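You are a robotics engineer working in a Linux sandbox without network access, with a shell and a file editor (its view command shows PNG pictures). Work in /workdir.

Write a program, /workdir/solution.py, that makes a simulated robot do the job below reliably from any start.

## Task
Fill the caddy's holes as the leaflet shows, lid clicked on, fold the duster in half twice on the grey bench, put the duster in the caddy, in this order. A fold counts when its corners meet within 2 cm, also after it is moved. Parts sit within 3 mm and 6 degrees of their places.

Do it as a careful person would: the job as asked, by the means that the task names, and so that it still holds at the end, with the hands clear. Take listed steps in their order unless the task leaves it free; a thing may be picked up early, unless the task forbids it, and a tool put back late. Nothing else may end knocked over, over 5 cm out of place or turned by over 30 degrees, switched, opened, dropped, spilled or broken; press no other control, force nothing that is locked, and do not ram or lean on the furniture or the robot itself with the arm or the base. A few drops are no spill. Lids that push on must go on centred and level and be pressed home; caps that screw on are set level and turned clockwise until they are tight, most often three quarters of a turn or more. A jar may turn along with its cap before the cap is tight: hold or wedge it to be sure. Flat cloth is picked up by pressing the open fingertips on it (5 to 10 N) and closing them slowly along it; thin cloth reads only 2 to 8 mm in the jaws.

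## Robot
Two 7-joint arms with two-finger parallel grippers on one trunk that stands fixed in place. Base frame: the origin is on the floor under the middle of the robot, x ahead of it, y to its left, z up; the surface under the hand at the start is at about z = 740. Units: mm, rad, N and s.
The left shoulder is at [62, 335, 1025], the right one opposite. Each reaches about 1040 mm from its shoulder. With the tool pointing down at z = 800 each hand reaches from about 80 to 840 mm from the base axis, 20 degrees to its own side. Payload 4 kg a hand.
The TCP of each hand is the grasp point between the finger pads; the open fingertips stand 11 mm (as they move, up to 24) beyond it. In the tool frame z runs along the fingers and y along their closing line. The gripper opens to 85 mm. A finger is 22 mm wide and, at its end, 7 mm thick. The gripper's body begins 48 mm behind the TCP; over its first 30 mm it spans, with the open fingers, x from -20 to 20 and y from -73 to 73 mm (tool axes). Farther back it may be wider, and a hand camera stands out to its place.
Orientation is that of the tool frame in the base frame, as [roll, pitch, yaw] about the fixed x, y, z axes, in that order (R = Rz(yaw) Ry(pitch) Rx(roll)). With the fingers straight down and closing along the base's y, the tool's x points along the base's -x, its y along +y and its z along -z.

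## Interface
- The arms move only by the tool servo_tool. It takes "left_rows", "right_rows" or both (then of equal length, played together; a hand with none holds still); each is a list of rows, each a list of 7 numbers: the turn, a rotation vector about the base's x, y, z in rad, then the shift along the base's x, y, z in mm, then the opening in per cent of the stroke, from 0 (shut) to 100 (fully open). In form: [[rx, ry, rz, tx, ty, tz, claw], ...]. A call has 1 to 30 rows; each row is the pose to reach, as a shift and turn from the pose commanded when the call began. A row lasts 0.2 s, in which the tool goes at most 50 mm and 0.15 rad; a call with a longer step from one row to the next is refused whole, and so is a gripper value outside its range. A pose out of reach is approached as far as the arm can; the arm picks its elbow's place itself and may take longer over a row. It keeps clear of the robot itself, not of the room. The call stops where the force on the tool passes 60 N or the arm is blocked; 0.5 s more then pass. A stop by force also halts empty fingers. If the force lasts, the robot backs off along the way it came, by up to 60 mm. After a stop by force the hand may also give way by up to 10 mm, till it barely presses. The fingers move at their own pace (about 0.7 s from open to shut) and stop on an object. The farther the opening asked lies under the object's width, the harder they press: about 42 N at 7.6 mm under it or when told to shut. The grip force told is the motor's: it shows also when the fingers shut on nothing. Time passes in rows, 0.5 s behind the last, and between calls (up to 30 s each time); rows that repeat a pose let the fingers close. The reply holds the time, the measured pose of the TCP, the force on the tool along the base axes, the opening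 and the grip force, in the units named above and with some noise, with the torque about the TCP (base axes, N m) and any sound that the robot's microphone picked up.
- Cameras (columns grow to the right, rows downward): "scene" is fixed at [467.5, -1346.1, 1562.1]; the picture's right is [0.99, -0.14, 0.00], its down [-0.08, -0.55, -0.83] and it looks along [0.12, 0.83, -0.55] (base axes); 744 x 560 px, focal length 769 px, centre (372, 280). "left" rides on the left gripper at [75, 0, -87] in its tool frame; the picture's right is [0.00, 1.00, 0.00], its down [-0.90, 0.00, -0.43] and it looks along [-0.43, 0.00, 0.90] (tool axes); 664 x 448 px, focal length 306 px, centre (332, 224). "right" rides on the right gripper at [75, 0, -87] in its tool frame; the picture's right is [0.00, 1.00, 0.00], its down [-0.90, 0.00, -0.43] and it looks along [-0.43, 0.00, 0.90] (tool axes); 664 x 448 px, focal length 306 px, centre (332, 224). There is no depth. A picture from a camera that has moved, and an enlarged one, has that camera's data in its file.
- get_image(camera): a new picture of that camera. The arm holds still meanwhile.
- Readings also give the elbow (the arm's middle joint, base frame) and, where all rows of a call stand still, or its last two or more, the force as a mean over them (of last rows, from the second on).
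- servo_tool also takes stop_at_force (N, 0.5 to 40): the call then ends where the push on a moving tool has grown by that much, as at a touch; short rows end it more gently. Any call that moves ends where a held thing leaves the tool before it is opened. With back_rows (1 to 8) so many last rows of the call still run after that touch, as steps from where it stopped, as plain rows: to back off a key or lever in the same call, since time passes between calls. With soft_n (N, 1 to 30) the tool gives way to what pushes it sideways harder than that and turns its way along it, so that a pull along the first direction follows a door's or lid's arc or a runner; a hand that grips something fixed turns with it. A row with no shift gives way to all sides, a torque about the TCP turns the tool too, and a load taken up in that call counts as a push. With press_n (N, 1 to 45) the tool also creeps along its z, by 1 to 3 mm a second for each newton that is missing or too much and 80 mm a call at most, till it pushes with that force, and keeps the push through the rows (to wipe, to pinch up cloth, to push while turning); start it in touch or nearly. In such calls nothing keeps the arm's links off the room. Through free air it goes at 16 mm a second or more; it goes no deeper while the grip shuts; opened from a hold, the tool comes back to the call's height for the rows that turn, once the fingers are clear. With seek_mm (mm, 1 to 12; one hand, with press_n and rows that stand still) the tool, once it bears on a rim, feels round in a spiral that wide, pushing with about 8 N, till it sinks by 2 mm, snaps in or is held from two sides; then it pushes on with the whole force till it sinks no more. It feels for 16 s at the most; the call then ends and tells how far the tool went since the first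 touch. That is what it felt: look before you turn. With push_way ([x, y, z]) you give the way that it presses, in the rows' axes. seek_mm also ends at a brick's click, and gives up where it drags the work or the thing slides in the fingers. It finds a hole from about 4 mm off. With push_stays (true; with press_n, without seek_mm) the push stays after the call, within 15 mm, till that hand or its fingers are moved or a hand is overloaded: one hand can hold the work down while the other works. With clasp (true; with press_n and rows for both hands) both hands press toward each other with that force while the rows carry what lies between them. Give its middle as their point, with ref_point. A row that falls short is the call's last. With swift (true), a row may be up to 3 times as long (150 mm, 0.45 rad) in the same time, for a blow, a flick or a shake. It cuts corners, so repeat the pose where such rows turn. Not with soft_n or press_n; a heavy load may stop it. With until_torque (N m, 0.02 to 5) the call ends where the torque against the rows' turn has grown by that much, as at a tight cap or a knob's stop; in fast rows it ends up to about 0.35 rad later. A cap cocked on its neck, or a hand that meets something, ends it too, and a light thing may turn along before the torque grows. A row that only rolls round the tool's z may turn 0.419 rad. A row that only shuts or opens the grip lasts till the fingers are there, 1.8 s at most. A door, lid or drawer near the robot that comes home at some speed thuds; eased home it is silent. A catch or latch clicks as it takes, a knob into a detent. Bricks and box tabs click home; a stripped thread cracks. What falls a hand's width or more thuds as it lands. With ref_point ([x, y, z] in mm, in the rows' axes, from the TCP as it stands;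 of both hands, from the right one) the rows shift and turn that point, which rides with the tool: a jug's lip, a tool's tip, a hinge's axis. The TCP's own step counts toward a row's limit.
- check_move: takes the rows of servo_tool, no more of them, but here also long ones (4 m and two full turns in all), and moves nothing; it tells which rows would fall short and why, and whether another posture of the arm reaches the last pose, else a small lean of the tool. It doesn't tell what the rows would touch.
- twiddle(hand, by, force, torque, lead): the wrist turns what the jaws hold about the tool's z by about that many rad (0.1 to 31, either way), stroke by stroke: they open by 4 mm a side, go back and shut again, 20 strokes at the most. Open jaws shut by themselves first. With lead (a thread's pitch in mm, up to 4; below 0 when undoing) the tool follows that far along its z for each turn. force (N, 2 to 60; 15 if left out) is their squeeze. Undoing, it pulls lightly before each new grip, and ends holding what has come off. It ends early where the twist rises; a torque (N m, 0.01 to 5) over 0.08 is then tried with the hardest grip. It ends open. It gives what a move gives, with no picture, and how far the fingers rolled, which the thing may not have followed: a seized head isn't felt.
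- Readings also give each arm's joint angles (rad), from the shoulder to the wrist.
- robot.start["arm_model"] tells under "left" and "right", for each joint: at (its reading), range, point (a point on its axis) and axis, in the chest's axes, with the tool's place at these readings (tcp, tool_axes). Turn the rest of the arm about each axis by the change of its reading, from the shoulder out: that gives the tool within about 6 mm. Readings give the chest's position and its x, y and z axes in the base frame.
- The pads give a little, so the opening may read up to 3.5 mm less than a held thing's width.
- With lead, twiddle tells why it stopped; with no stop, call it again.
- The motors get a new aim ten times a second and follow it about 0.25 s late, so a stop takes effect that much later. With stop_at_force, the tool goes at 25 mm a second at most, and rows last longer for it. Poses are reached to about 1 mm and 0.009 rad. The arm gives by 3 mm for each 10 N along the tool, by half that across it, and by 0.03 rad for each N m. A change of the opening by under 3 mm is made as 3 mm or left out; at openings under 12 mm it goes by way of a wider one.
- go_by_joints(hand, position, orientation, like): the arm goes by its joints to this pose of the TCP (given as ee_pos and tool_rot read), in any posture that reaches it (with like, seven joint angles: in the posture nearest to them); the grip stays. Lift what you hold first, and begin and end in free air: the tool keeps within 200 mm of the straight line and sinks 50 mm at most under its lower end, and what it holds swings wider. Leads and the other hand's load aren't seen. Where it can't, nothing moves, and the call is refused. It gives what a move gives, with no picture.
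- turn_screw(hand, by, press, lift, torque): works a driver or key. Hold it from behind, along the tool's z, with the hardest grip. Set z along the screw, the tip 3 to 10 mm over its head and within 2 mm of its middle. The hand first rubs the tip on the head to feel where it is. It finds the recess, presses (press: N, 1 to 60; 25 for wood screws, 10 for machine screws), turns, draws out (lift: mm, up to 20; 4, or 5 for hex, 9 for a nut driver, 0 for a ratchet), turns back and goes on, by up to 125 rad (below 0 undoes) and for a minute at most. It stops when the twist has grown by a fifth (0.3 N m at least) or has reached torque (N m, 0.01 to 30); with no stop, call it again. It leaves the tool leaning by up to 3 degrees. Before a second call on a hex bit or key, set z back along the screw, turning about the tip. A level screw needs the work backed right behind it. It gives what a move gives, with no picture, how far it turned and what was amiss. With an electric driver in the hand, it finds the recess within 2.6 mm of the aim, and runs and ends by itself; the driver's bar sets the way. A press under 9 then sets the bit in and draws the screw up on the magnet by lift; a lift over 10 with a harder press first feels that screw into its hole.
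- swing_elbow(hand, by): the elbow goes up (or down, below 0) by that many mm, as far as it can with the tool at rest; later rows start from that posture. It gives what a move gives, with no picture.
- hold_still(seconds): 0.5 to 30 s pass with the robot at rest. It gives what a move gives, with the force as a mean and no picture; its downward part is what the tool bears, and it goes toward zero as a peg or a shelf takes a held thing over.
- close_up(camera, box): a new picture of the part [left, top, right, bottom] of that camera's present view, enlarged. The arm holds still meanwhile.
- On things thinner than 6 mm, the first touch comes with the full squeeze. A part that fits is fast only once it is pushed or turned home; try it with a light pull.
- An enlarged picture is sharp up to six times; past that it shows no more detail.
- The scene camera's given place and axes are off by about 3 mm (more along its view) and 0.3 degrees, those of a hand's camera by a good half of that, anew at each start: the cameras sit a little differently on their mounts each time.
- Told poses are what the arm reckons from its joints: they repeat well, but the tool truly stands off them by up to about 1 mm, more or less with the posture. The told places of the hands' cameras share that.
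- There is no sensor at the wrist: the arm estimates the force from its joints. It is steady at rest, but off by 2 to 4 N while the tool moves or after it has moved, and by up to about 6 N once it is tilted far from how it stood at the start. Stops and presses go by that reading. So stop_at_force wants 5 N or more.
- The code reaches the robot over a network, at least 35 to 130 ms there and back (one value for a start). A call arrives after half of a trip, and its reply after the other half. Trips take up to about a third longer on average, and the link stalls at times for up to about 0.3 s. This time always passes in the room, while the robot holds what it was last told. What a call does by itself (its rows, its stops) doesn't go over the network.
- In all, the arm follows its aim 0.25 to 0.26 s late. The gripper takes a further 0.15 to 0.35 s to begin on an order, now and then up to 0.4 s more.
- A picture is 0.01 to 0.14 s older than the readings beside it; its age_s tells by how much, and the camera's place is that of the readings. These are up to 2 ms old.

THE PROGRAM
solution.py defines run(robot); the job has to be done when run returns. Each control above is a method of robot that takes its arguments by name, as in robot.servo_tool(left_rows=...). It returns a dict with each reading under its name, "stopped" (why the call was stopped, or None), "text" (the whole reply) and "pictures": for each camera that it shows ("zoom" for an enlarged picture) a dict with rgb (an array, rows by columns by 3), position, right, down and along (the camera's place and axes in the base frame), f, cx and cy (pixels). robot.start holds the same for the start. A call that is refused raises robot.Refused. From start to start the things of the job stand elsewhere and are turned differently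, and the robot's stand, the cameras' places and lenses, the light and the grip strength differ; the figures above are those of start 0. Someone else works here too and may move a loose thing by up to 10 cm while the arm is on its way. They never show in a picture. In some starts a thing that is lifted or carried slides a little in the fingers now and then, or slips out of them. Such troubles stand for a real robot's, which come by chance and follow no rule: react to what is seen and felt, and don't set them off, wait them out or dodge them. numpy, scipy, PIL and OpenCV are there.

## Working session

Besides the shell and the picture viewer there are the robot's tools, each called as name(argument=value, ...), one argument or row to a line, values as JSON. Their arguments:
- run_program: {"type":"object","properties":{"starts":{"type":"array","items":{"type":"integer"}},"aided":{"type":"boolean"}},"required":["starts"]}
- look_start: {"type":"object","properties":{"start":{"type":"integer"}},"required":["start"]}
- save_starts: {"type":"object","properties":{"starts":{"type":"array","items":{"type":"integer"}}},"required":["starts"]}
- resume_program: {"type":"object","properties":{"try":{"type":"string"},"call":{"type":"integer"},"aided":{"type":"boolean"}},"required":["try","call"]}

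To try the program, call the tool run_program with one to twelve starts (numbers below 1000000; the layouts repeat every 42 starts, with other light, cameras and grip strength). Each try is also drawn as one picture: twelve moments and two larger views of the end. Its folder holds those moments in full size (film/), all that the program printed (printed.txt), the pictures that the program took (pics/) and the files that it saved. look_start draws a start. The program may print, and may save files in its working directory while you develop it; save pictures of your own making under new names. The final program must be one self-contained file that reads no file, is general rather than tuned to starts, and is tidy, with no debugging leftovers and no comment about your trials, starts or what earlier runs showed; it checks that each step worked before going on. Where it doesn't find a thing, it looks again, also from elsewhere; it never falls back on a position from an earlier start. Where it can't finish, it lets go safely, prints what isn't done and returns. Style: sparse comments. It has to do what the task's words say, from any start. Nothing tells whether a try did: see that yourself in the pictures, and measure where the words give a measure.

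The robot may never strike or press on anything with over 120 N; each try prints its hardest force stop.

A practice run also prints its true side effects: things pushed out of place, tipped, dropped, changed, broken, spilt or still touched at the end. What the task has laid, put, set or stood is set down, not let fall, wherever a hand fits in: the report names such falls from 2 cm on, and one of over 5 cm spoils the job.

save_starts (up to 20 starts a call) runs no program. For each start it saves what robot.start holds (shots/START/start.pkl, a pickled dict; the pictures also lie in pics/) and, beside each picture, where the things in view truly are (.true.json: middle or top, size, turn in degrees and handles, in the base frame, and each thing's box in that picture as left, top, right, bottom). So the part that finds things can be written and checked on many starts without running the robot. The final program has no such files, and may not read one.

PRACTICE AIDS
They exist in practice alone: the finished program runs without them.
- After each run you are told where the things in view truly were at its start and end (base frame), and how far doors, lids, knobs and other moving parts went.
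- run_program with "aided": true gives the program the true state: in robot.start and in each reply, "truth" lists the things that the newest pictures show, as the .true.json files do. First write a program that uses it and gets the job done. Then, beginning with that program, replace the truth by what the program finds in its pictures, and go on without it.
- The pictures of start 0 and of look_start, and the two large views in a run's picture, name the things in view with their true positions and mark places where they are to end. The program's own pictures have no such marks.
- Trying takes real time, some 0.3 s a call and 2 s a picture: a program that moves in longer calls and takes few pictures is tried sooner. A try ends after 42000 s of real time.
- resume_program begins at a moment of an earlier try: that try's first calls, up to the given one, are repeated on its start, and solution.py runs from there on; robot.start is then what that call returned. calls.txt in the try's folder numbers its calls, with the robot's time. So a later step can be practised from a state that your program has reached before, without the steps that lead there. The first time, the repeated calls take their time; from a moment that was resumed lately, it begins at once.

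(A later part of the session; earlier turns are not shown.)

```bash
cd /workdir && cat src/f_cloth.py src/g_duster.py
```

```text
DOWN = [0, 0, -1]
DRAG = 70.0
RNG = __import__('random').Random()


def tip_pose(tip, axes, width=2.0):
    """The pose of a hand whose fingertips are at a point."""
    return tip - fingertip(width) * axes[:, 2] + (8 * abs(axes[2, 0]) + (width / 2 + 6) * abs(axes[2, 1])) * UP, axes


def gap(balls, others):
    return float((np.linalg.norm(balls[:, None, :3] - others[:, :3], axis=2) - others[:, 3] - balls[:, 3:]).min())


def posed_arm(hand, pos, axes, width, joints=None):
    joints = plain_posture(hand, pos, axes) if joints is None else joints
    return np.r_[placed(hand_balls(width), pos, axes), forearm_balls(hand, joints)]


def moved(spot, start, goal):
    """Where a spot (x, y, yaw) gets to as it rides with a frame from start to goal."""
    return at(out_of(goal, into(start, spot)), spot[2] + goal[2] - start[2])


def carrying(hand, spot, height):
    """The cost and the pose of the most upright easy way to have the fingertips over a spot (x, y, heading)."""
    outward = unit(spot[:2] - SHOULDER[hand][:2])
    poses = [(abs(lean), tip_pose(at(spot, BENCH_Z + height), leaning(spot[2], lean * outward))) for lean in np.arange(-4, 12) / 10]
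    return cheapest([(lean + 2 * strain(hand, *pose) ** 6, pose) for lean, pose in poses])


class Hands:
    """Pinches cloth up, carries it and lets it go. A spot is x, y and the heading of a hand."""

    def __init__(self, place):
        self.place, self.rig = place, place.rig
        self.opening = 50.0

    def tip(self, hand):
        return self.rig.pos(hand) + fingertip(self.rig.width(hand)) * self.rig.axes(hand)[:, 2]

    def fault(self, routes, width):
        """By how much the arms would miss their room or their reach on these routes."""
        rig, tracks = self.rig, {hand: [] for hand in routes}
        for legs in zip(*(rig.legs(hand, goals) for hand, goals in routes.items())):
            count = max(2 + int(length / 35 + angle / 0.25) for _, length, angle in legs)
            for hand, (pose, _, _) in zip(routes, legs):
                tracks[hand] += map(pose, np.linspace(0, 1, count)[1:])
        arms, worst = {hand: itertools.repeat(self.place.arm_balls(hand)) for hand in HANDS}, 0.0
        for hand, poses in tracks.items():
            postures = rehearse(hand, rig.joints(hand), poses)
            arms[hand] = [posed_arm(hand, *pose, width, joints) for pose, joints in zip(poses, postures)]
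            worst = max(worst, 2 - self.place.clearance(np.concatenate(arms[hand])), 60 * (max(map(joint_strain, postures)) - 1.3))
        return max(worst, 12 - min(map(gap, arms["left"], arms["right"])))

    def go(self, poses, claw):
        """Brings empty hands to their poses, together if they can."""
        for hand in poses:
            self.place.straighten(hand, 25)
        routes = {hand: [pose] for hand, pose in poses.items()}
        if self.fault(routes, STROKE) <= 0:
            self.rig.follow(routes, dict.fromkeys(poses, claw))
        for hand in sorted(poses, key=lambda hand: -gap(posed_arm(hand, *poses[hand], claw), self.place.arm_balls(OTHER[hand]))):
            if not self.rig.is_at(hand, *poses[hand]):
                self.place.travel(hand, *poses[hand], claw=claw)

    def stances(self, hand, spot):
        """The ways to set a hand's fingertips on a spot, as (cost, axes, balls)."""
        found = []
        for pitch in (0, 0.2, -0.2, 0.4, -0.4, 0.6, -0.6, 0.8):
            pos, axes = tip_pose(at(spot, BENCH_Z), tool_axes(spot[2], pitch), self.opening)
            effort = max(strain(hand, pos, axes), strain(hand, pos + 70 * UP, axes))
            if effort < 1:
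                balls = posed_arm(hand, pos, axes, self.opening)
                room = self.place.clearance(balls)
                if room > 4:
                    found.append((1.5 * effort ** 2 + 2 * abs(pitch) + max(0, 15 - room) / 6, axes, balls))
        return found

    def plan(self, spots, ends):
        """The cost and the (spot, axes) of the best pinches at these spots, or half a turn from them, that can be taken to the ends."""
        choices = []
        for hand, spot in spots.items():
            choices.append([])
            for swing in ([0, 0, 0], [0, 0, math.pi]):
                later = carrying(hand, ends[hand] + swing, 0)[0]
                roll = wrap(spot[2] + swing[2] - bearing(spot[:2] - SHOULDER[hand][:2]))
                last = roll + ends[hand][2] - spot[2] - wrap(bearing(ends[hand] - SHOULDER[hand]) - bearing(spot - SHOULDER[hand]))
                if later < 2.5 and abs(last) < 2.5:
                    later += 0.2 * (abs(roll) + abs(last))
                    choices[-1] += [(cost + later, spot + swing, *rest) for cost, *rest in self.stances(hand, spot + swing)]
        for chosen in sorted(itertools.product(*choices), key=lambda some: sum(option[0] for option in some)):
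            if len(chosen) == 1 or gap(chosen[0][3], chosen[1][3]) > 30:
                return sum(option[0] for option in chosen), {hand: option[1:3] for hand, option in zip(spots, chosen)}
        return math.inf, None

    def over(self, plan, height):
        return {hand: tip_pose(at(spot, BENCH_Z + height), axes, self.opening) for hand, (spot, axes) in plan.items()}

    def touch(self, plan, force):
        rig = self.rig
        self.go({**PARK, **self.over(plan, 70)}, self.opening)
        for height, speed in ((7, 80), (1, 14)):
            rig.follow({hand: [pose] for hand, pose in self.over(plan, height).items()}, speed=speed)
        rig.jaws(dict.fromkeys(plan, self.opening), 1, press_n=force, push_way=DOWN)

    def stroke(self, shifts, opening, rows, **options):
        """Moves the fingertips evenly along the bench while the jaws go to an opening."""
        rig = self.rig
        rig.play({hand: [(rig.pos(hand) + t * at(shift, 0), rig.axes(hand), rig.claw[hand] + t * (opening - rig.claw[hand]))
                         for t in np.minimum(np.arange(1, rows + 2) / rows, 1)] for hand, shift in shifts.items()}, **options)

    def lift(self, hands, by=70, speed=120):
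        self.rig.follow({hand: [(self.rig.pos(hand) + by * UP, None)] for hand in hands}, speed=speed)

    def pinch(self, plan):
        rig = self.rig
        force = RNG.choice([6, 10])
        self.touch(plan, force)
        rig.jaws(dict.fromkeys(plan, 0), 12, press_n=force, push_way=DOWN)
        before = [rig.width(h) for h in plan]
        self.lift(plan, 20, 50)
        note("pinched", self.opening, force, before, [rig.width(h) for h in plan], [round(float(rig.axes(h)[2, 0]), 1) for h in plan])
        note("", *[rig.peer(h, self.tip(h), 70) and "" for h in plan])
        self.check_hold(plan)

    def check_hold(self, hands):
        if min(map(self.rig.width, hands)) < 0.5:
            raise Failed("the duster is not in the jaws")

    def sweep(self, stops, speed=130, **options):
        """Carries the cloth through stops, each a height and the spots of the holding hands."""
        routes = {hand: [carrying(hand, spots[hand], height)[1] for height, spots in stops] for hand in stops[0][1]}
        if self.fault(routes, 2) > 0:
            raise Failed("the arms have no room to carry the duster")
        self.rig.follow(routes, speed=speed, **options)
        self.check_hold(routes)
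        if not options and not all(self.rig.is_at(hand, *poses[-1], 12) for hand, poses in routes.items()):
            raise Failed("the hands did not reach their places")

    def lower(self, hands, height):
        self.rig.follow({hand: [tip_pose(at(self.tip(hand), BENCH_Z + height), self.rig.axes(hand))] for hand in hands}, speed=40)

    def let_go(self, middle):
        """Sets down whatever the hands hold of the duster round a place."""
        rig = self.rig
        shut = [hand for hand in HANDS if rig.claw[hand] < 5]
        full = [hand for hand in shut if rig.width(hand) > 0.5]
        held = np.mean([self.tip(hand) for hand in full], 0) if full else at(middle, BENCH_Z)
        if held[2] > BENCH_Z + 60:
            for share, height in ((1, 25), (0.6, 60), (0.3, 60), (1, 200)):
                spots = {hand: at(self.tip(hand)[:2] + share * (middle - held[:2]), split_axes(rig.axes(hand))[0]) for hand in shut}
                routes = {hand: [carrying(hand, spots[hand], h)[1] for h in (held[2] - BENCH_Z, height)] for hand in shut}
                if self.fault(routes, 50) <= 8:
                    rig.follow(routes, speed=120)
                    break
        if shut:
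            rig.jaws(dict.fromkeys(shut, 50), 3)
        rig.follow({hand: [(at(rig.pos(hand), max(rig.pos(hand)[2], 870)), None)] for hand in HANDS})
HALF = CLOTH / 2


class Duster:
    """Spreads the duster, folds it and puts it away. An edge or a corner is a frame whose yaw points off the cloth."""

    def __init__(self, place):
        self.place, self.rig, self.hands = place, place.rig, Hands(place)
        self.middle = place.heap.mean(0)
        self.tried = []
        square = lattice(*[np.linspace(-HALF, HALF, 7)] * 2)
        reaches = [(hand, (u, 125 * SIDE[hand]), 640) for hand in HANDS for u in (-125, 125)]
        self.square = self.best_frame(square, lattice([HALF + 50], (-HALF, 0, HALF)), reaches, np.arange(-0.6, 0.61, 0.15))
        kite = [(0, 0), (-200, 130), (-200, -130), (-330, 70), (-330, -70), (-400, 0)]
        self.kites = {}
        for hand in HANDS:
            reaches = [(hand, (0, 0), 640), (hand, (-460, 0), 860), (OTHER[hand], (-380, 0), 680), (OTHER[hand], (-220, 0), 640)]
            self.kites[hand] = self.best_frame(kite, [(-450, 0)], reaches, SIDE[hand] * np.arange(0.9, 2.9, 0.16))

    def best_frame(self, cover, swept, reaches, yaws):
        """The frame on the bench in which these points have the most room and the hands reach their points best."""
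        place = self.place
        frames = lattice(np.arange(280, 860, 12), np.arange(-420, 620, 16), yaws)

        def spots(point):
            c, s = np.cos(frames[:, 2]), np.sin(frames[:, 2])
            return frames[:, :2] + np.c_[c * point[0] - s * point[1], s * point[0] + c * point[1]]
        cost = 0.3 * (frames[:, 2] - np.median(yaws)) ** 2
        for points, wanted, scale in ((cover, 45, 16), (swept, 20, 40)):
            cost += (np.maximum(wanted - np.min([place.room_on_bench(spots(p)) for p in points], 0), 0) / scale) ** 2
        for hand, point, reach in reaches:
            far = np.linalg.norm(spots(point) - SHOULDER[hand][:2], axis=1)
            cost += (np.maximum(far - reach, 0) / 60) ** 2 + (np.maximum(400 - far, 0) / 60) ** 2 + far / 3000
        return frames[np.argmin(cost)]

    def lookout(self, hand, point):
        options = []
        for back, height in itertools.product(np.arange(-120, 500, 40), (440, 380)):
            camera = at(point + [-30, 170 * SIDE[hand]], BENCH_Z + height)
            camera[:2] -= back * unit((camera - SHOULDER[hand])[:2])
            sight = unit(at(point, BENCH_Z) - camera)
            axes = turn(np.cross(-UP, sight)) @ tool_axes(bearing(camera - SHOULDER[hand]) / 2, 0.2)
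            pos = camera - axes @ CAMERA_AT
            options.append((abs(back) / 100 - height / 100 + 30 * max(strain(hand, pos, axes) - 0.7, 0), pos, axes))
        return cheapest(options)[1:]

    def look(self, z=CLOTH_Z):
        for _ in range(3):
            aim = self.middle
            self.hands.go({hand: self.lookout(hand, aim) for hand in HANDS}, STROKE)
            outline = Outline([self.place.picture(hand) for hand in HANDS], aim, z)
            self.middle = outline.middle
            if outline.whole and norm(outline.middle - aim) < 70 or norm(outline.middle - aim) < 20:
                break
        cnote(self, "LOOK area %.2f" % (outline.area / CLOTH ** 2))
        return outline

    def corner_spot(self, tip, edge=None):
        inset = self.hands.opening / 2 + 8
        if edge is None:
            return at(tip.point - (inset + 6) * way(tip.outward), tip.outward + math.pi / 2)
        side = math.copysign(math.pi / 4, wrap(tip.outward - edge))
        return at(tip.point - inset * way(tip.outward - side) - 24 * way(tip.outward + side), tip.outward + side)

    def doubt(self, tip):
        return tip.doubt + 0.7 * sum(norm(tip.point - spot) < 25 for spot in self.tried)

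    def edge_passes(self, outline, tips):
        """Ways to take the duster by two neighbouring corners and lay it out, as (cost, tips, spots, start, goal, length)."""
        for first, second in itertools.permutations(tips, 2):
            chord, run = norm(second.point - first.point), 2 * ((second.index - first.index) % len(outline.points))
            start = at((first.point + second.point) / 2, bearing(second.point - first.point) - math.pi / 2)
            skew = abs(wrap(first.outward - start[2] + math.pi / 4)) + abs(wrap(second.outward - start[2] - math.pi / 4))
            if 215 < chord < CLOTH + 15 and run < CLOTH + 70:
                cost = self.doubt(first) + self.doubt(second) + 0.5 * skew + max(0, CLOTH - 20 - run) / 25
                for hands, yaw in ((HANDS[::-1], self.square[2]), (HANDS, self.square[2] + math.pi)):
                    swing = wrap(yaw - start[2])
                    spots = {hand: self.corner_spot(tip, start[2]) for hand, tip in zip(hands, (first, second))}
                    if abs(swing) < 1.9:
                        goal = at(self.square[:2] + (HALF - 35) * way(yaw), start[2] + swing)
                        yield cost + 0.1 * swing ** 2, (first, second), spots, start, goal, CLOTH

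    def corner_passes(self, outline, tips):
        """Ways to take the duster by one corner and trail it out."""
        base = 6.3 + RNG.uniform(-1.5, 1.5) + 12 * max(0, outline.area / CLOTH ** 2 - 0.55)
        for tip, hand in itertools.product(tips, HANDS):
            start, goal = at(tip.point, tip.outward), self.kites[hand]
            goal = at(goal[:2] - 35 * way(goal[2]), start[2] + wrap(goal[2] - start[2]))
            cost = base + 0.4 * self.doubt(tip) - norm(tip.point - outline.middle) / 150
            yield cost, (tip,), {hand: self.corner_spot(tip)}, start, goal, 1.41 * CLOTH

    def choose(self, passes):
        """The cheapest of these passes that the hands can make, with its plan in place of its spots."""
        best = (math.inf,)
        for cost, held, spots, start, goal, length in sorted(passes, key=lambda option: option[0]):
            if cost < best[0]:
                effort, plan = self.hands.plan(spots, {hand: moved(spot, start, goal) for hand, spot in spots.items()})
                best = cheapest([best, (cost + 0.25 * effort, held, plan, start, goal, length)])
        if best[0] == math.inf:
            raise Failed("no hand gets at the duster")
        note("PASS", "".join(h[0] for h in best[2]), best[0], [tipinfo(self.rig, t) for t in best[1]], "|", best[3], best[4])
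        return best[1:]

    def trail(self, plan, start, goal, length, drag, slack):
        """Lifts the pinched duster clear, takes up the slack between the hands and trails it onto the bench."""
        spots = {hand: spot.copy() for hand, (spot, _) in plan.items()}
        length += np.mean([into(start, spot)[0] for spot in spots.values()]) - self.hands.opening / 2
        floor = float(self.place.ground(goal)) - BENCH_Z

        def stop(frame, height, back=0.0):
            frame = frame - at(back * way(frame[2]), 0)
            return height + floor, {hand: moved(spot, start, frame) for hand, spot in spots.items()}
        first, top = goal - at((length + drag) * way(goal[2]), 0), length + 35 + 70 * (floor > 0)
        above = at((start[:2] + self.middle) / 2, start[2])
        self.hands.sweep([stop(above + t * (first - above), h * top) for t, h in ((0, 0.6), (0.33, 1), (0.67, 1), (1, 1))])
        if len(spots) == 2:
            for spot in spots.values():
                spot[:2] += slack / 2 * np.sign(into(start, spot)[1]) * across(way(start[2]))
            self.hands.sweep([stop(first, top)], 25, stop_at_force=6)
            for hand, spot in spots.items():
                spot[:2] = moved(self.hands.tip(hand), first, start)[:2]
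        cnote(self, "hang F %s" % (self.rig.force("left") - self.rig.force("right")))
        low = 0.14 * length
        self.hands.sweep([stop(first, length + 8), stop(goal, length - low, length - low + 0.3 * drag), stop(goal, 20, 22), stop(goal, 7)], 100)
        cnote(self, "laid")

    def lay_out(self, outline):
        """Takes the duster up by the likeliest corners and lays it out again."""
        hands, tips = self.hands, outline.tips()
        hands.opening = RNG.choice([56, 68, 80])
        held, plan, start, goal, length = self.choose([*self.edge_passes(outline, tips), *self.corner_passes(outline, tips)])
        self.tried = self.tried[-3:] + [tip.point for tip in held]
        hands.pinch(plan)
        self.trail(plan, start, goal, length, DRAG, CLOTH - norm(held[0].point - held[-1].point))
        self.middle = goal[:2] - (length / 2 - 35) * way(goal[2])
        hands.lower(plan, 2)
        onward = {hand: (hands.opening / 2 + 4) * way(goal[2]) for hand in plan}
        hands.stroke(onward, min(STROKE, hands.opening + 6), 9, press_n=5, push_way=DOWN)
        hands.lift(plan)

    def smooth(self, corners):
        """Pulls two opposite corners apart under the fingertips."""
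        hands, options = self.hands, []
        hands.opening = 16
        pull = (1.414 * CLOTH - norm(corners[0].point - corners[1].point)) / 2 + 6
        for pair in itertools.permutations(corners):
            ways = {hand: unit(tip.point - other.point) for hand, tip, other in zip(HANDS, pair, pair[::-1])}
            points = {hand: tip.point - 32 * ways[hand] for hand, tip in zip(HANDS, pair)}
            spots = {hand: at(point, bearing(point - SHOULDER[hand][:2])) for hand, point in points.items()}
            options.append((*hands.plan(spots, {hand: spots[hand] + at(pull * ways[hand], 0) for hand in HANDS}), ways))
        cost, plan, ways = cheapest(options)
        if plan is None:
            raise Failed("the hands do not get at the corners")
        note("SMOOTH", pull, cost)
        hands.touch(plan, 5)
        hands.stroke({hand: pull * ways[hand] for hand in HANDS}, hands.opening, 3 + int(pull / 5), press_n=5, push_way=DOWN)
        cnote(self, "smoothed F %s" % (self.rig.force("left") - self.rig.force("right")))
        hands.lift(plan)

    def spread(self):
        smoothed = 0
        for attempt in range(10):
            try:
                outline = self.look()
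                corners = outline.corners()
                sides = [norm(corners[k].point - corners[k - 1].point) for k in range(4)]
                note("quad", np.array(sides), np.array([c.angle for c in corners]))
                if outline.area > 0.94 * CLOTH ** 2 and min(sides) > CLOTH - 14:
                    return outline
                if outline.area > 0.78 * CLOTH ** 2 and min(sides) > 250 and max(c.angle for c in corners) < 2 and smoothed < 2:
                    smoothed += 1
                    for pair in (corners[::2], corners[1::2]):
                        if norm(pair[0].point - pair[1].point) < 1.414 * CLOTH - 8:
                            self.smooth(pair)
                else:
                    smoothed = 0
                    self.lay_out(outline)
            except Failed as trouble:
                note("TROUBLE", trouble)
                self.hands.let_go(self.square[:2])
        raise Failed("the duster could not be spread")

    def tip_over(self, plan, goal):
        hands = self.hands
        hands.lower(plan, 6 + float(self.place.ground(goal)) - BENCH_Z)
        self.rig.jaws(dict.fromkeys(plan, 16), 2)
        hands.stroke(dict.fromkeys(plan, (hands.opening / 2 + 5) * way(goal[2])), 16, 6)
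        hands.lift(plan)

    def fold(self, outline, both):
        hands, passes = self.hands, []
        hands.opening = RNG.choice([56, 68, 80])
        corners = [tip.point for tip in outline.corners()]
        for k in range(4):
            right, left = (corners[k - 3] + corners[k - 2]) / 2, (corners[k - 1] + corners[k]) / 2
            start = at((right + left) / 2, bearing(left - right) - math.pi / 2)
            if both and (left - right)[1] > 0.6 * CLOTH:
                spots = {hand: at(out_of(start, (0, (HALF - 35) * SIDE[hand])), start[2] + math.pi / 2) for hand in HANDS}
                passes.append((0, (), spots, start, at(out_of(self.square, (50, 0)), start[2] + wrap(self.square[2] - start[2])), HALF))
            if not both and norm(left - right) < 0.75 * CLOTH:
                for hand in HANDS:
                    passes.append((0, (), {hand: start + [0, 0, math.pi / 2]}, start, at(out_of(start, (50, 0)), start[2]), HALF))
        _, plan, start, goal, length = self.choose(passes)
        hands.pinch(plan)
        self.trail(plan, start, goal, length, 35, 3)
        self.tip_over(plan, goal)
        self.middle = goal[:2] - 50 * way(goal[2])
```

```bash
cd /workdir && cat src/a_motion.py src/e_outline.py
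```

```text
import collections
import contextlib
import copy
import itertools
import math

import cv2
import numpy as np
from scipy import ndimage, optimize
from scipy.spatial.transform import Rotation

HANDS = ("left", "right")
OTHER = {"left": "right", "right": "left"}
SIDE = {"left": 1.0, "right": -1.0}
SHOULDER = {"left": np.array([60.0, 330.0, 1025.0]), "right": np.array([60.0, -330.0, 1025.0])}
UPPER_ARM, FOREARM, WRIST_TO_TCP = 421.0, 314.5, 309.5
WRIST_REACH = 712.0
STROKE = 85.0
CAMERA_AT = np.array([75.0, 0.0, -87.3])
CAMERA_AXES = np.array([[0.0, 1.0, 0.0], [-0.9022, 0.0, -0.4313], [-0.4313, 0.0, 0.9022]]).T
BENCH_Z = 740.0
UP = np.array([0.0, 0.0, 1.0])


class Failed(Exception):
    """A step that did not work."""


def unit(v):
    v = np.asarray(v, float)
    return v / max(norm(v), 1e-9)


def norm(v):
    return math.hypot(*v)


def wrap(a, period=2 * math.pi):
    return (a + period / 2) % period - period / 2


def at(xy, z):
    return np.array([xy[0], xy[1], z], float)


def way(angle):
    return np.array([math.cos(angle), math.sin(angle)])


def bearing(v):
    return math.atan2(v[1], v[0])


def across(v):
    return np.array([-v[1], v[0]])


def turn(vector):
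    return Rotation.from_rotvec(vector).as_matrix()


def tool_axes(heading, pitch=0.0):
    """Fingers down with the camera towards heading; pitch swings the fingertips that way."""
    c, s, cp, sp = math.cos(heading), math.sin(heading), math.cos(pitch), math.sin(pitch)
    return np.array([[c * cp, s, c * sp], [s * cp, -c, s * sp], [sp, 0.0, -cp]])


def leaning(heading, lean):
    """Like tool_axes, with the fingertips swung along the level vector lean by its length."""
    return turn([lean[1], -lean[0], 0.0]) @ tool_axes(heading)


def split_axes(axes):
    """The heading and the lean of a tool orientation."""
    z = axes[:, 2]
    lean = unit(z[:2]) * math.atan2(norm(z[:2]), -z[2])
    return math.atan2(axes[1, 0] + axes[0, 1], axes[0, 0] - axes[1, 1]), lean


def wrist_of(hand, pos, axes):
    return np.asarray(pos) - WRIST_TO_TCP * axes[:, 2] - SHOULDER[hand]


def wrist_roll(hand, pos, axes):
    """How far the camera is turned from pointing away from the shoulder."""
    return wrap(split_axes(axes)[0] - bearing(wrist_of(hand, pos, axes)))


def hinge(index, angle):
    """The turn of one joint: even joints roll about the link, odd ones bend it."""
    c, s = math.cos(angle), math.sin(angle)
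    return np.array([[c, 0, s], [0, 1, 0], [-s, 0, c]] if index % 2 else [[c, -s, 0], [s, c, 0], [0, 0, 1]])


def senses(hand):
    return np.array([-SIDE[hand], 1, SIDE[hand], 1, SIDE[hand], 1, SIDE[hand]])


def chain(hand, joints):
    """The places and axes of an arm's joints, and the pose of its tool."""
    frame, point, points, axes = np.eye(3), SHOULDER[hand], [], []
    for index, (sense, length) in enumerate(zip(senses(hand), (0, 0, UPPER_ARM, 0, FOREARM, 0, WRIST_TO_TCP))):
        points.append(point)
        axes.append(sense * frame[:, 2 - index % 2])
        frame = frame @ hinge(index, sense * joints[index])
        point = point + length * frame[:, 2]
    return np.array(points), np.array(axes), point, frame * [-1, -1, 1]


def rehearse(hand, joints, poses):
    """The postures that an arm takes on its way through these closely spaced poses."""
    postures = []
    for pos, axes in poses:
        for _ in range(2):
            points, hinges, tcp, tool = chain(hand, joints)
            jacobian = np.r_[np.cross(hinges, tcp - points).T / 1000, hinges.T]
            error = np.r_[(pos - tcp) / 1000, np.cross(tool.T, axes.T).sum(0) / 2]
            joints = joints + jacobian.T @ np.linalg.solve(jacobian @ jacobian.T + 1e-4 * np.eye(6), error)
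        postures.append(joints)
    return postures


def plain_posture(hand, pos, axes):
    """The joint angles for a pose with the elbow straight up."""
    wrist = wrist_of(hand, pos, axes)
    span, rise = norm(wrist), math.atan2(wrist[2], norm(wrist[:2]))
    lift, dip = (math.acos(max(-1, min(1, (a * a + span * span - b * b) / (2 * a * span))))
                 for a, b in ((UPPER_ARM, FOREARM), (FOREARM, UPPER_ARM)))
    rest = (hinge(0, bearing(wrist)) @ hinge(1, math.pi / 2 - rise + dip)).T @ axes * [-1, -1, 1]
    return senses(hand) * [bearing(wrist), math.pi / 2 - rise - lift, 0, lift + dip, bearing(rest[:, 2]),
                           math.acos(max(-1, min(1, rest[2, 2]))), math.atan2(rest[2, 1], -rest[2, 0])]


def joint_strain(joints):
    """Zero for an easy posture, one or more near the end of a joint's range or with a joint stretched straight."""
    swing, shoulder, twist, elbow, spin, bend, roll = joints
    return max(0.0, 1 + max((0.51 - elbow) / 0.53, (elbow - 2.42) / 0.17, (0.2 - bend) / 0.25, (bend - 1.96) / 0.2,
                            (abs(roll) - 2.6) / 0.7, (max(abs(spin), abs(twist), abs(swing) + 0.6) - 2.5) / 0.8))


def strain(hand, pos, axes):
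    wrist, joints = wrist_of(hand, pos, axes), plain_posture(hand, pos, axes)
    return max(joint_strain(joints), 1 + (norm(wrist) - WRIST_REACH) / 70, 1 + (170 - norm(wrist[:2])) / 60,
               1 + (0.06 - joints[1]) / 0.15)


def fingertip(width):
    """How far the fingertips stand beyond the TCP at this opening."""
    return math.sqrt(57.15 ** 2 - (width / 2 - 4.9) ** 2) - 32.4


def eased(count):
    t = np.arange(1, count + 1) / count
    return 0.5 * t + 0.25 * (1 - np.cos(math.pi * t))


class Rig:
    """The robot's arms and cameras, in absolute poses and millimetres of opening."""

    def __init__(self, robot):
        self.robot = robot
        self.state = dict(robot.start)
        self.claw = {hand: STROKE for hand in HANDS}
        self.mount = {hand: np.zeros(3) for hand in HANDS}
        self.cast = {}
        self.lens = {}
        self.sounds = ""

    def call(self, name, **arguments):
        reply = getattr(self.robot, name)(**arguments)
        self.state.update(reply)
        self.sounds += str(reply.get("heard", ""))
        return reply

    def pos(self, hand):
        return np.array(self.state[hand + "_ee_pos"], float)

    def axes(self, hand):
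        return Rotation.from_euler("xyz", self.state[hand + "_tool_rot"]).as_matrix()

    def width(self, hand):
        return self.state[hand + "_width"]

    def force(self, hand):
        return np.array(self.state[hand + "_ft_force"], float)

    def joints(self, hand):
        return np.array(self.state[hand + "_joint angles"], float)

    def roll(self, hand):
        _, _, twist, _, spin, bend, roll = self.joints(hand)
        rough = -SIDE[hand] * (roll + spin * max(math.cos(bend), 0))
        return rough + wrap(wrist_roll(hand, self.pos(hand), self.axes(hand)) - rough)

    def play(self, tracks, **options):
        """Runs lists of (position, axes, opening), one for each hand, at five a second."""
        count = len(next(iter(tracks.values())))
        origin = {hand: (self.pos(hand), self.axes(hand)) for hand in tracks}
        for first in range(0, count, 30):
            rows = {}
            for hand, track in tracks.items():
                pos, axes = origin[hand]
                part = track[first:first + 30]
                rows[hand + "_rows"] = [
                    [*map(float, Rotation.from_matrix(r @ axes.T).as_rotvec()), *map(float, p - pos),
                     float(np.clip(100 * w / STROKE, 0, 100))] for p, r, w in part]
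                origin[hand] = part[-1][:2]
                self.claw[hand] = part[-1][2]
            reply = self.call("servo_tool", **rows, **options)
            if reply["stopped"]:
                break
        return reply

    def leg(self, hand, start, goal, roll):
        """The straight way between two poses that keeps the wrist in range, and its length in rows."""
        heading, lean = split_axes(start[1])
        goal_heading, goal_lean = split_axes(goal[1])
        swing = wrap(bearing(wrist_of(hand, *goal)) - bearing(wrist_of(hand, *start)))
        rough = wrist_roll(hand, *goal) - roll + swing
        spin = wrap(goal_heading - heading)
        if abs(spin) > 0.15:
            spin = rough + wrap(spin - rough)

        def pose(t):
            return start[0] + t * (goal[0] - start[0]), leaning(heading + t * spin, lean + t * (goal_lean - lean))
        return pose, norm(goal[0] - start[0]), abs(spin) + norm(goal_lean - lean)

    def legs(self, hand, goals):
        start, roll = (self.pos(hand), self.axes(hand)), self.roll(hand)
        for pos, axes in goals:
            goal = start[0] if pos is None else np.asarray(pos, float), start[1] if axes is None else axes
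            yield self.leg(hand, start, goal, roll)
            start, roll = goal, wrist_roll(hand, *goal) if axes is not None else roll

    def poses_along(self, hand, goals):
        return [pose(t) for pose, length, angle in self.legs(hand, goals)
                for t in np.linspace(0, 1, 2 + int(length / 20 + angle / 0.2))]

    def follow(self, routes, claws=None, speed=185.0, **options):
        """Takes the hands together through their lists of (position, axes); None keeps what a hand has."""
        tracks = {hand: [] for hand in routes}
        claws = {**self.claw, **{hand: w for hand, w in (claws or {}).items() if w is not None}}
        for legs in zip(*(self.legs(hand, goals) for hand, goals in routes.items())):
            count = max(math.ceil(max(length / (0.2 * speed), angle / 0.112, 1)) for _, length, angle in legs)
            for hand, (pose, _, _) in zip(routes, legs):
                tracks[hand] += [(*pose(t), claws[hand]) for t in eased(count)]
        return self.play(tracks, **options)

    def move(self, hand, pos=None, axes=None, claw=None, **options):
        return self.follow({hand: [(pos, axes)]}, {hand: claw}, **options)

    def shift(self, hand, by, **options):
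        return self.move(hand, self.pos(hand) + by, **options)

    def jaws(self, openings, rows=1, **options):
        """Takes the jaws of each hand to an opening, evenly over so many rows."""
        tracks = {hand: [(self.pos(hand), self.axes(hand), w)
                         for w in np.linspace(self.claw[hand], goal, rows + 1)[1:]]
                  for hand, goal in openings.items()}
        return self.play({hand: track + track[-1:] * 2 for hand, track in tracks.items()}, **options)

    def look(self, camera, box=None):
        if box is None:
            picture = self.call("get_image", camera=camera)["pictures"][camera]
        else:
            picture = self.call("close_up", camera=camera, box=[int(b) for b in box])["pictures"]["zoom"]
        return self.view_of(camera, picture)

    def peer(self, hand, point, radius):
        """An enlarged picture from a hand of what lies round a point."""
        local = CAMERA_AXES.T @ (self.axes(hand).T @ (point - self.pos(hand)) - CAMERA_AT)
        lens = self.lens[hand]
        half = np.minimum(lens.size / lens.size[1] * max(radius * lens.f / local[2], 40), lens.size / 2)
        middle = np.clip(lens.f * local[:2] / local[2] + lens.centre, half, lens.size - half)
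        return self.look(hand, [*(middle - half), *(middle + half)])

    def unwind(self, hand, pos, axes):
        """Goes to a pose by the joints, into the plain posture with the elbow up."""
        self.call("go_by_joints", hand=hand, position=[float(p) for p in pos], like=plain_posture(hand, pos, axes).tolist(),
                  orientation=[float(a) for a in Rotation.from_matrix(axes).as_euler("xyz")])

    def is_at(self, hand, pos, axes, within=6.0):
        return norm(self.pos(hand) - pos) < within and Rotation.from_matrix(self.axes(hand) @ axes.T).magnitude() < 0.05

    def view_of(self, camera, picture):
        view = View(picture, self.cast.get(camera))
        if camera in HANDS:
            view.ride(self.pos(camera), self.axes(camera), self.width(camera), self.mount[camera])
            self.lens.setdefault(camera, view)
        return view
CLOTH = 312.0
CLOTH_Z = BENCH_Z + 1.5
Tip = collections.namedtuple("Tip", "point outward angle doubt index")


class Outline:
    """The duster's outline on the bench: anticlockwise points 2 mm apart round what all views show as yellow."""

    def __init__(self, views, middle, z=CLOTH_Z):
        steps = np.arange(-380, 380.0)
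        places = at(middle, z) + np.dstack([*np.meshgrid(steps, steps), np.zeros((len(steps),) * 2)])
        pixels = [view.project(places).astype(np.float32) for view in views]
        seen = np.array([cv2.remap(view.open, p, None, cv2.INTER_LINEAR) > 0.99 for view, p in zip(views, pixels)])
        self.masks = [view.yellow().astype(np.float32) for view in views]
        yellow = np.array([cv2.remap(mask, p, None, cv2.INTER_LINEAR) for mask, p in zip(self.masks, pixels)])
        cover = cv2.GaussianBlur(np.where(seen, yellow, 1).min(0) * seen.any(0), (0, 0), 1.5) > 0.5
        contours = cv2.findContours(cover.astype(np.uint8), cv2.RETR_EXTERNAL, cv2.CHAIN_APPROX_NONE)[0]
        if not contours or max(map(cv2.contourArea, contours)) < 3000:
            raise Failed("the duster is not in sight")
        columns, rows = max(contours, key=cv2.contourArea)[::-1, 0].T
        self.views = views
        self.whole = ndimage.minimum_filter(seen.any(0), 9, mode="constant")[rows, columns].all()
        rough = ndimage.gaussian_filter1d(places[rows, columns, :2], 1.5, axis=0, mode="wrap")
        run = np.r_[0, np.cumsum(np.linalg.norm(np.diff(rough, axis=0), axis=1))]
        self.points = np.stack([np.interp(np.arange(0, run[-1], 2), run, axis) for axis in rough.T], 1)
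        moments = cv2.moments(self.points.astype(np.float32))
        self.area = moments["m00"]
        self.middle = np.array([moments["m10"], moments["m01"]]) / self.area

    def arm(self, index, first, last):
        """A point, the direction and the roughness of the stretch from first to last millimetre after a point."""
        some = self.points.take(index + np.arange(first // 2, last // 2, np.sign(last - first)), 0, mode="wrap")
        _, spread, directions = np.linalg.svd(some - some.mean(0), full_matrices=False)
        return some.mean(0), directions[0] * np.sign(directions[0] @ (some[-1] - some[0])), spread[1] / math.sqrt(len(some))

    def tip(self, index):
        """A point of the outline, with the doubt that it is a flat corner: about 1 for a sure one, 3 for an even chance."""
        point, angles = self.points[index], []
        for reach in (100, 44):
            (_, back, rough), (_, ahead, rougher) = self.arm(index, -4, -reach), self.arm(index, 4, reach)
            angles.append(((bearing(back) - bearing(ahead)) % (2 * math.pi), max(rough, rougher)))
        (wide, roughness), (angle, _) = angles
        outward = bearing(-back - ahead)
        near = self.points.take(index + np.arange(-30, 31), 0, mode="wrap")
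        fringe = near[:, None] - across(np.gradient(near, axis=0).T).T[:, None] * np.arange(0.5, 8, 0.5)[:, None]
        fringe = np.dstack([fringe, np.full(fringe.shape[:2], CLOTH_Z)])
        spill = sum(sample(mask, view.project(fringe)).sum(1).mean() for mask, view in zip(self.masks, self.views))
        fan = [at(point - r * way(outward + a * angle), CLOTH_Z) for r in range(14, 60, 4) for a in np.linspace(-0.35, 0.35, 7)]
        shading = np.mean([sample(cv2.GaussianBlur(view.tones[..., 2], (0, 0), 1.2), view.project(fan)).std() for view in self.views])
        doubt = 0.8 * abs(wide - math.pi / 2) + 0.3 * abs(angle - math.pi / 2) + 0.2 * roughness + 0.25 * spill + 9 * min(shading, 0.2)
        return Tip(point, outward, angle, doubt, index)

    def tips(self):
        before, after = (np.roll(self.points, k, 0) - self.points for k in (9, -9))
        angles = (np.arctan2(*before.T[::-1]) - np.arctan2(*after.T[::-1])) % (2 * math.pi)
        return [self.tip(i) for i in np.flatnonzero((angles < 2.25) & (angles == ndimage.minimum_filter1d(angles, 21, mode="wrap")))]

    def corners(self):
        """The four tips that lie farthest into the corners of the tightest rectangle, anticlockwise."""
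        yaw = math.radians(cv2.minAreaRect(self.points.astype(np.float32))[2])
        return [self.tip(int(np.argmax(self.points @ way(yaw + (k + 0.5) * math.pi / 2)))) for k in range(4)]
```

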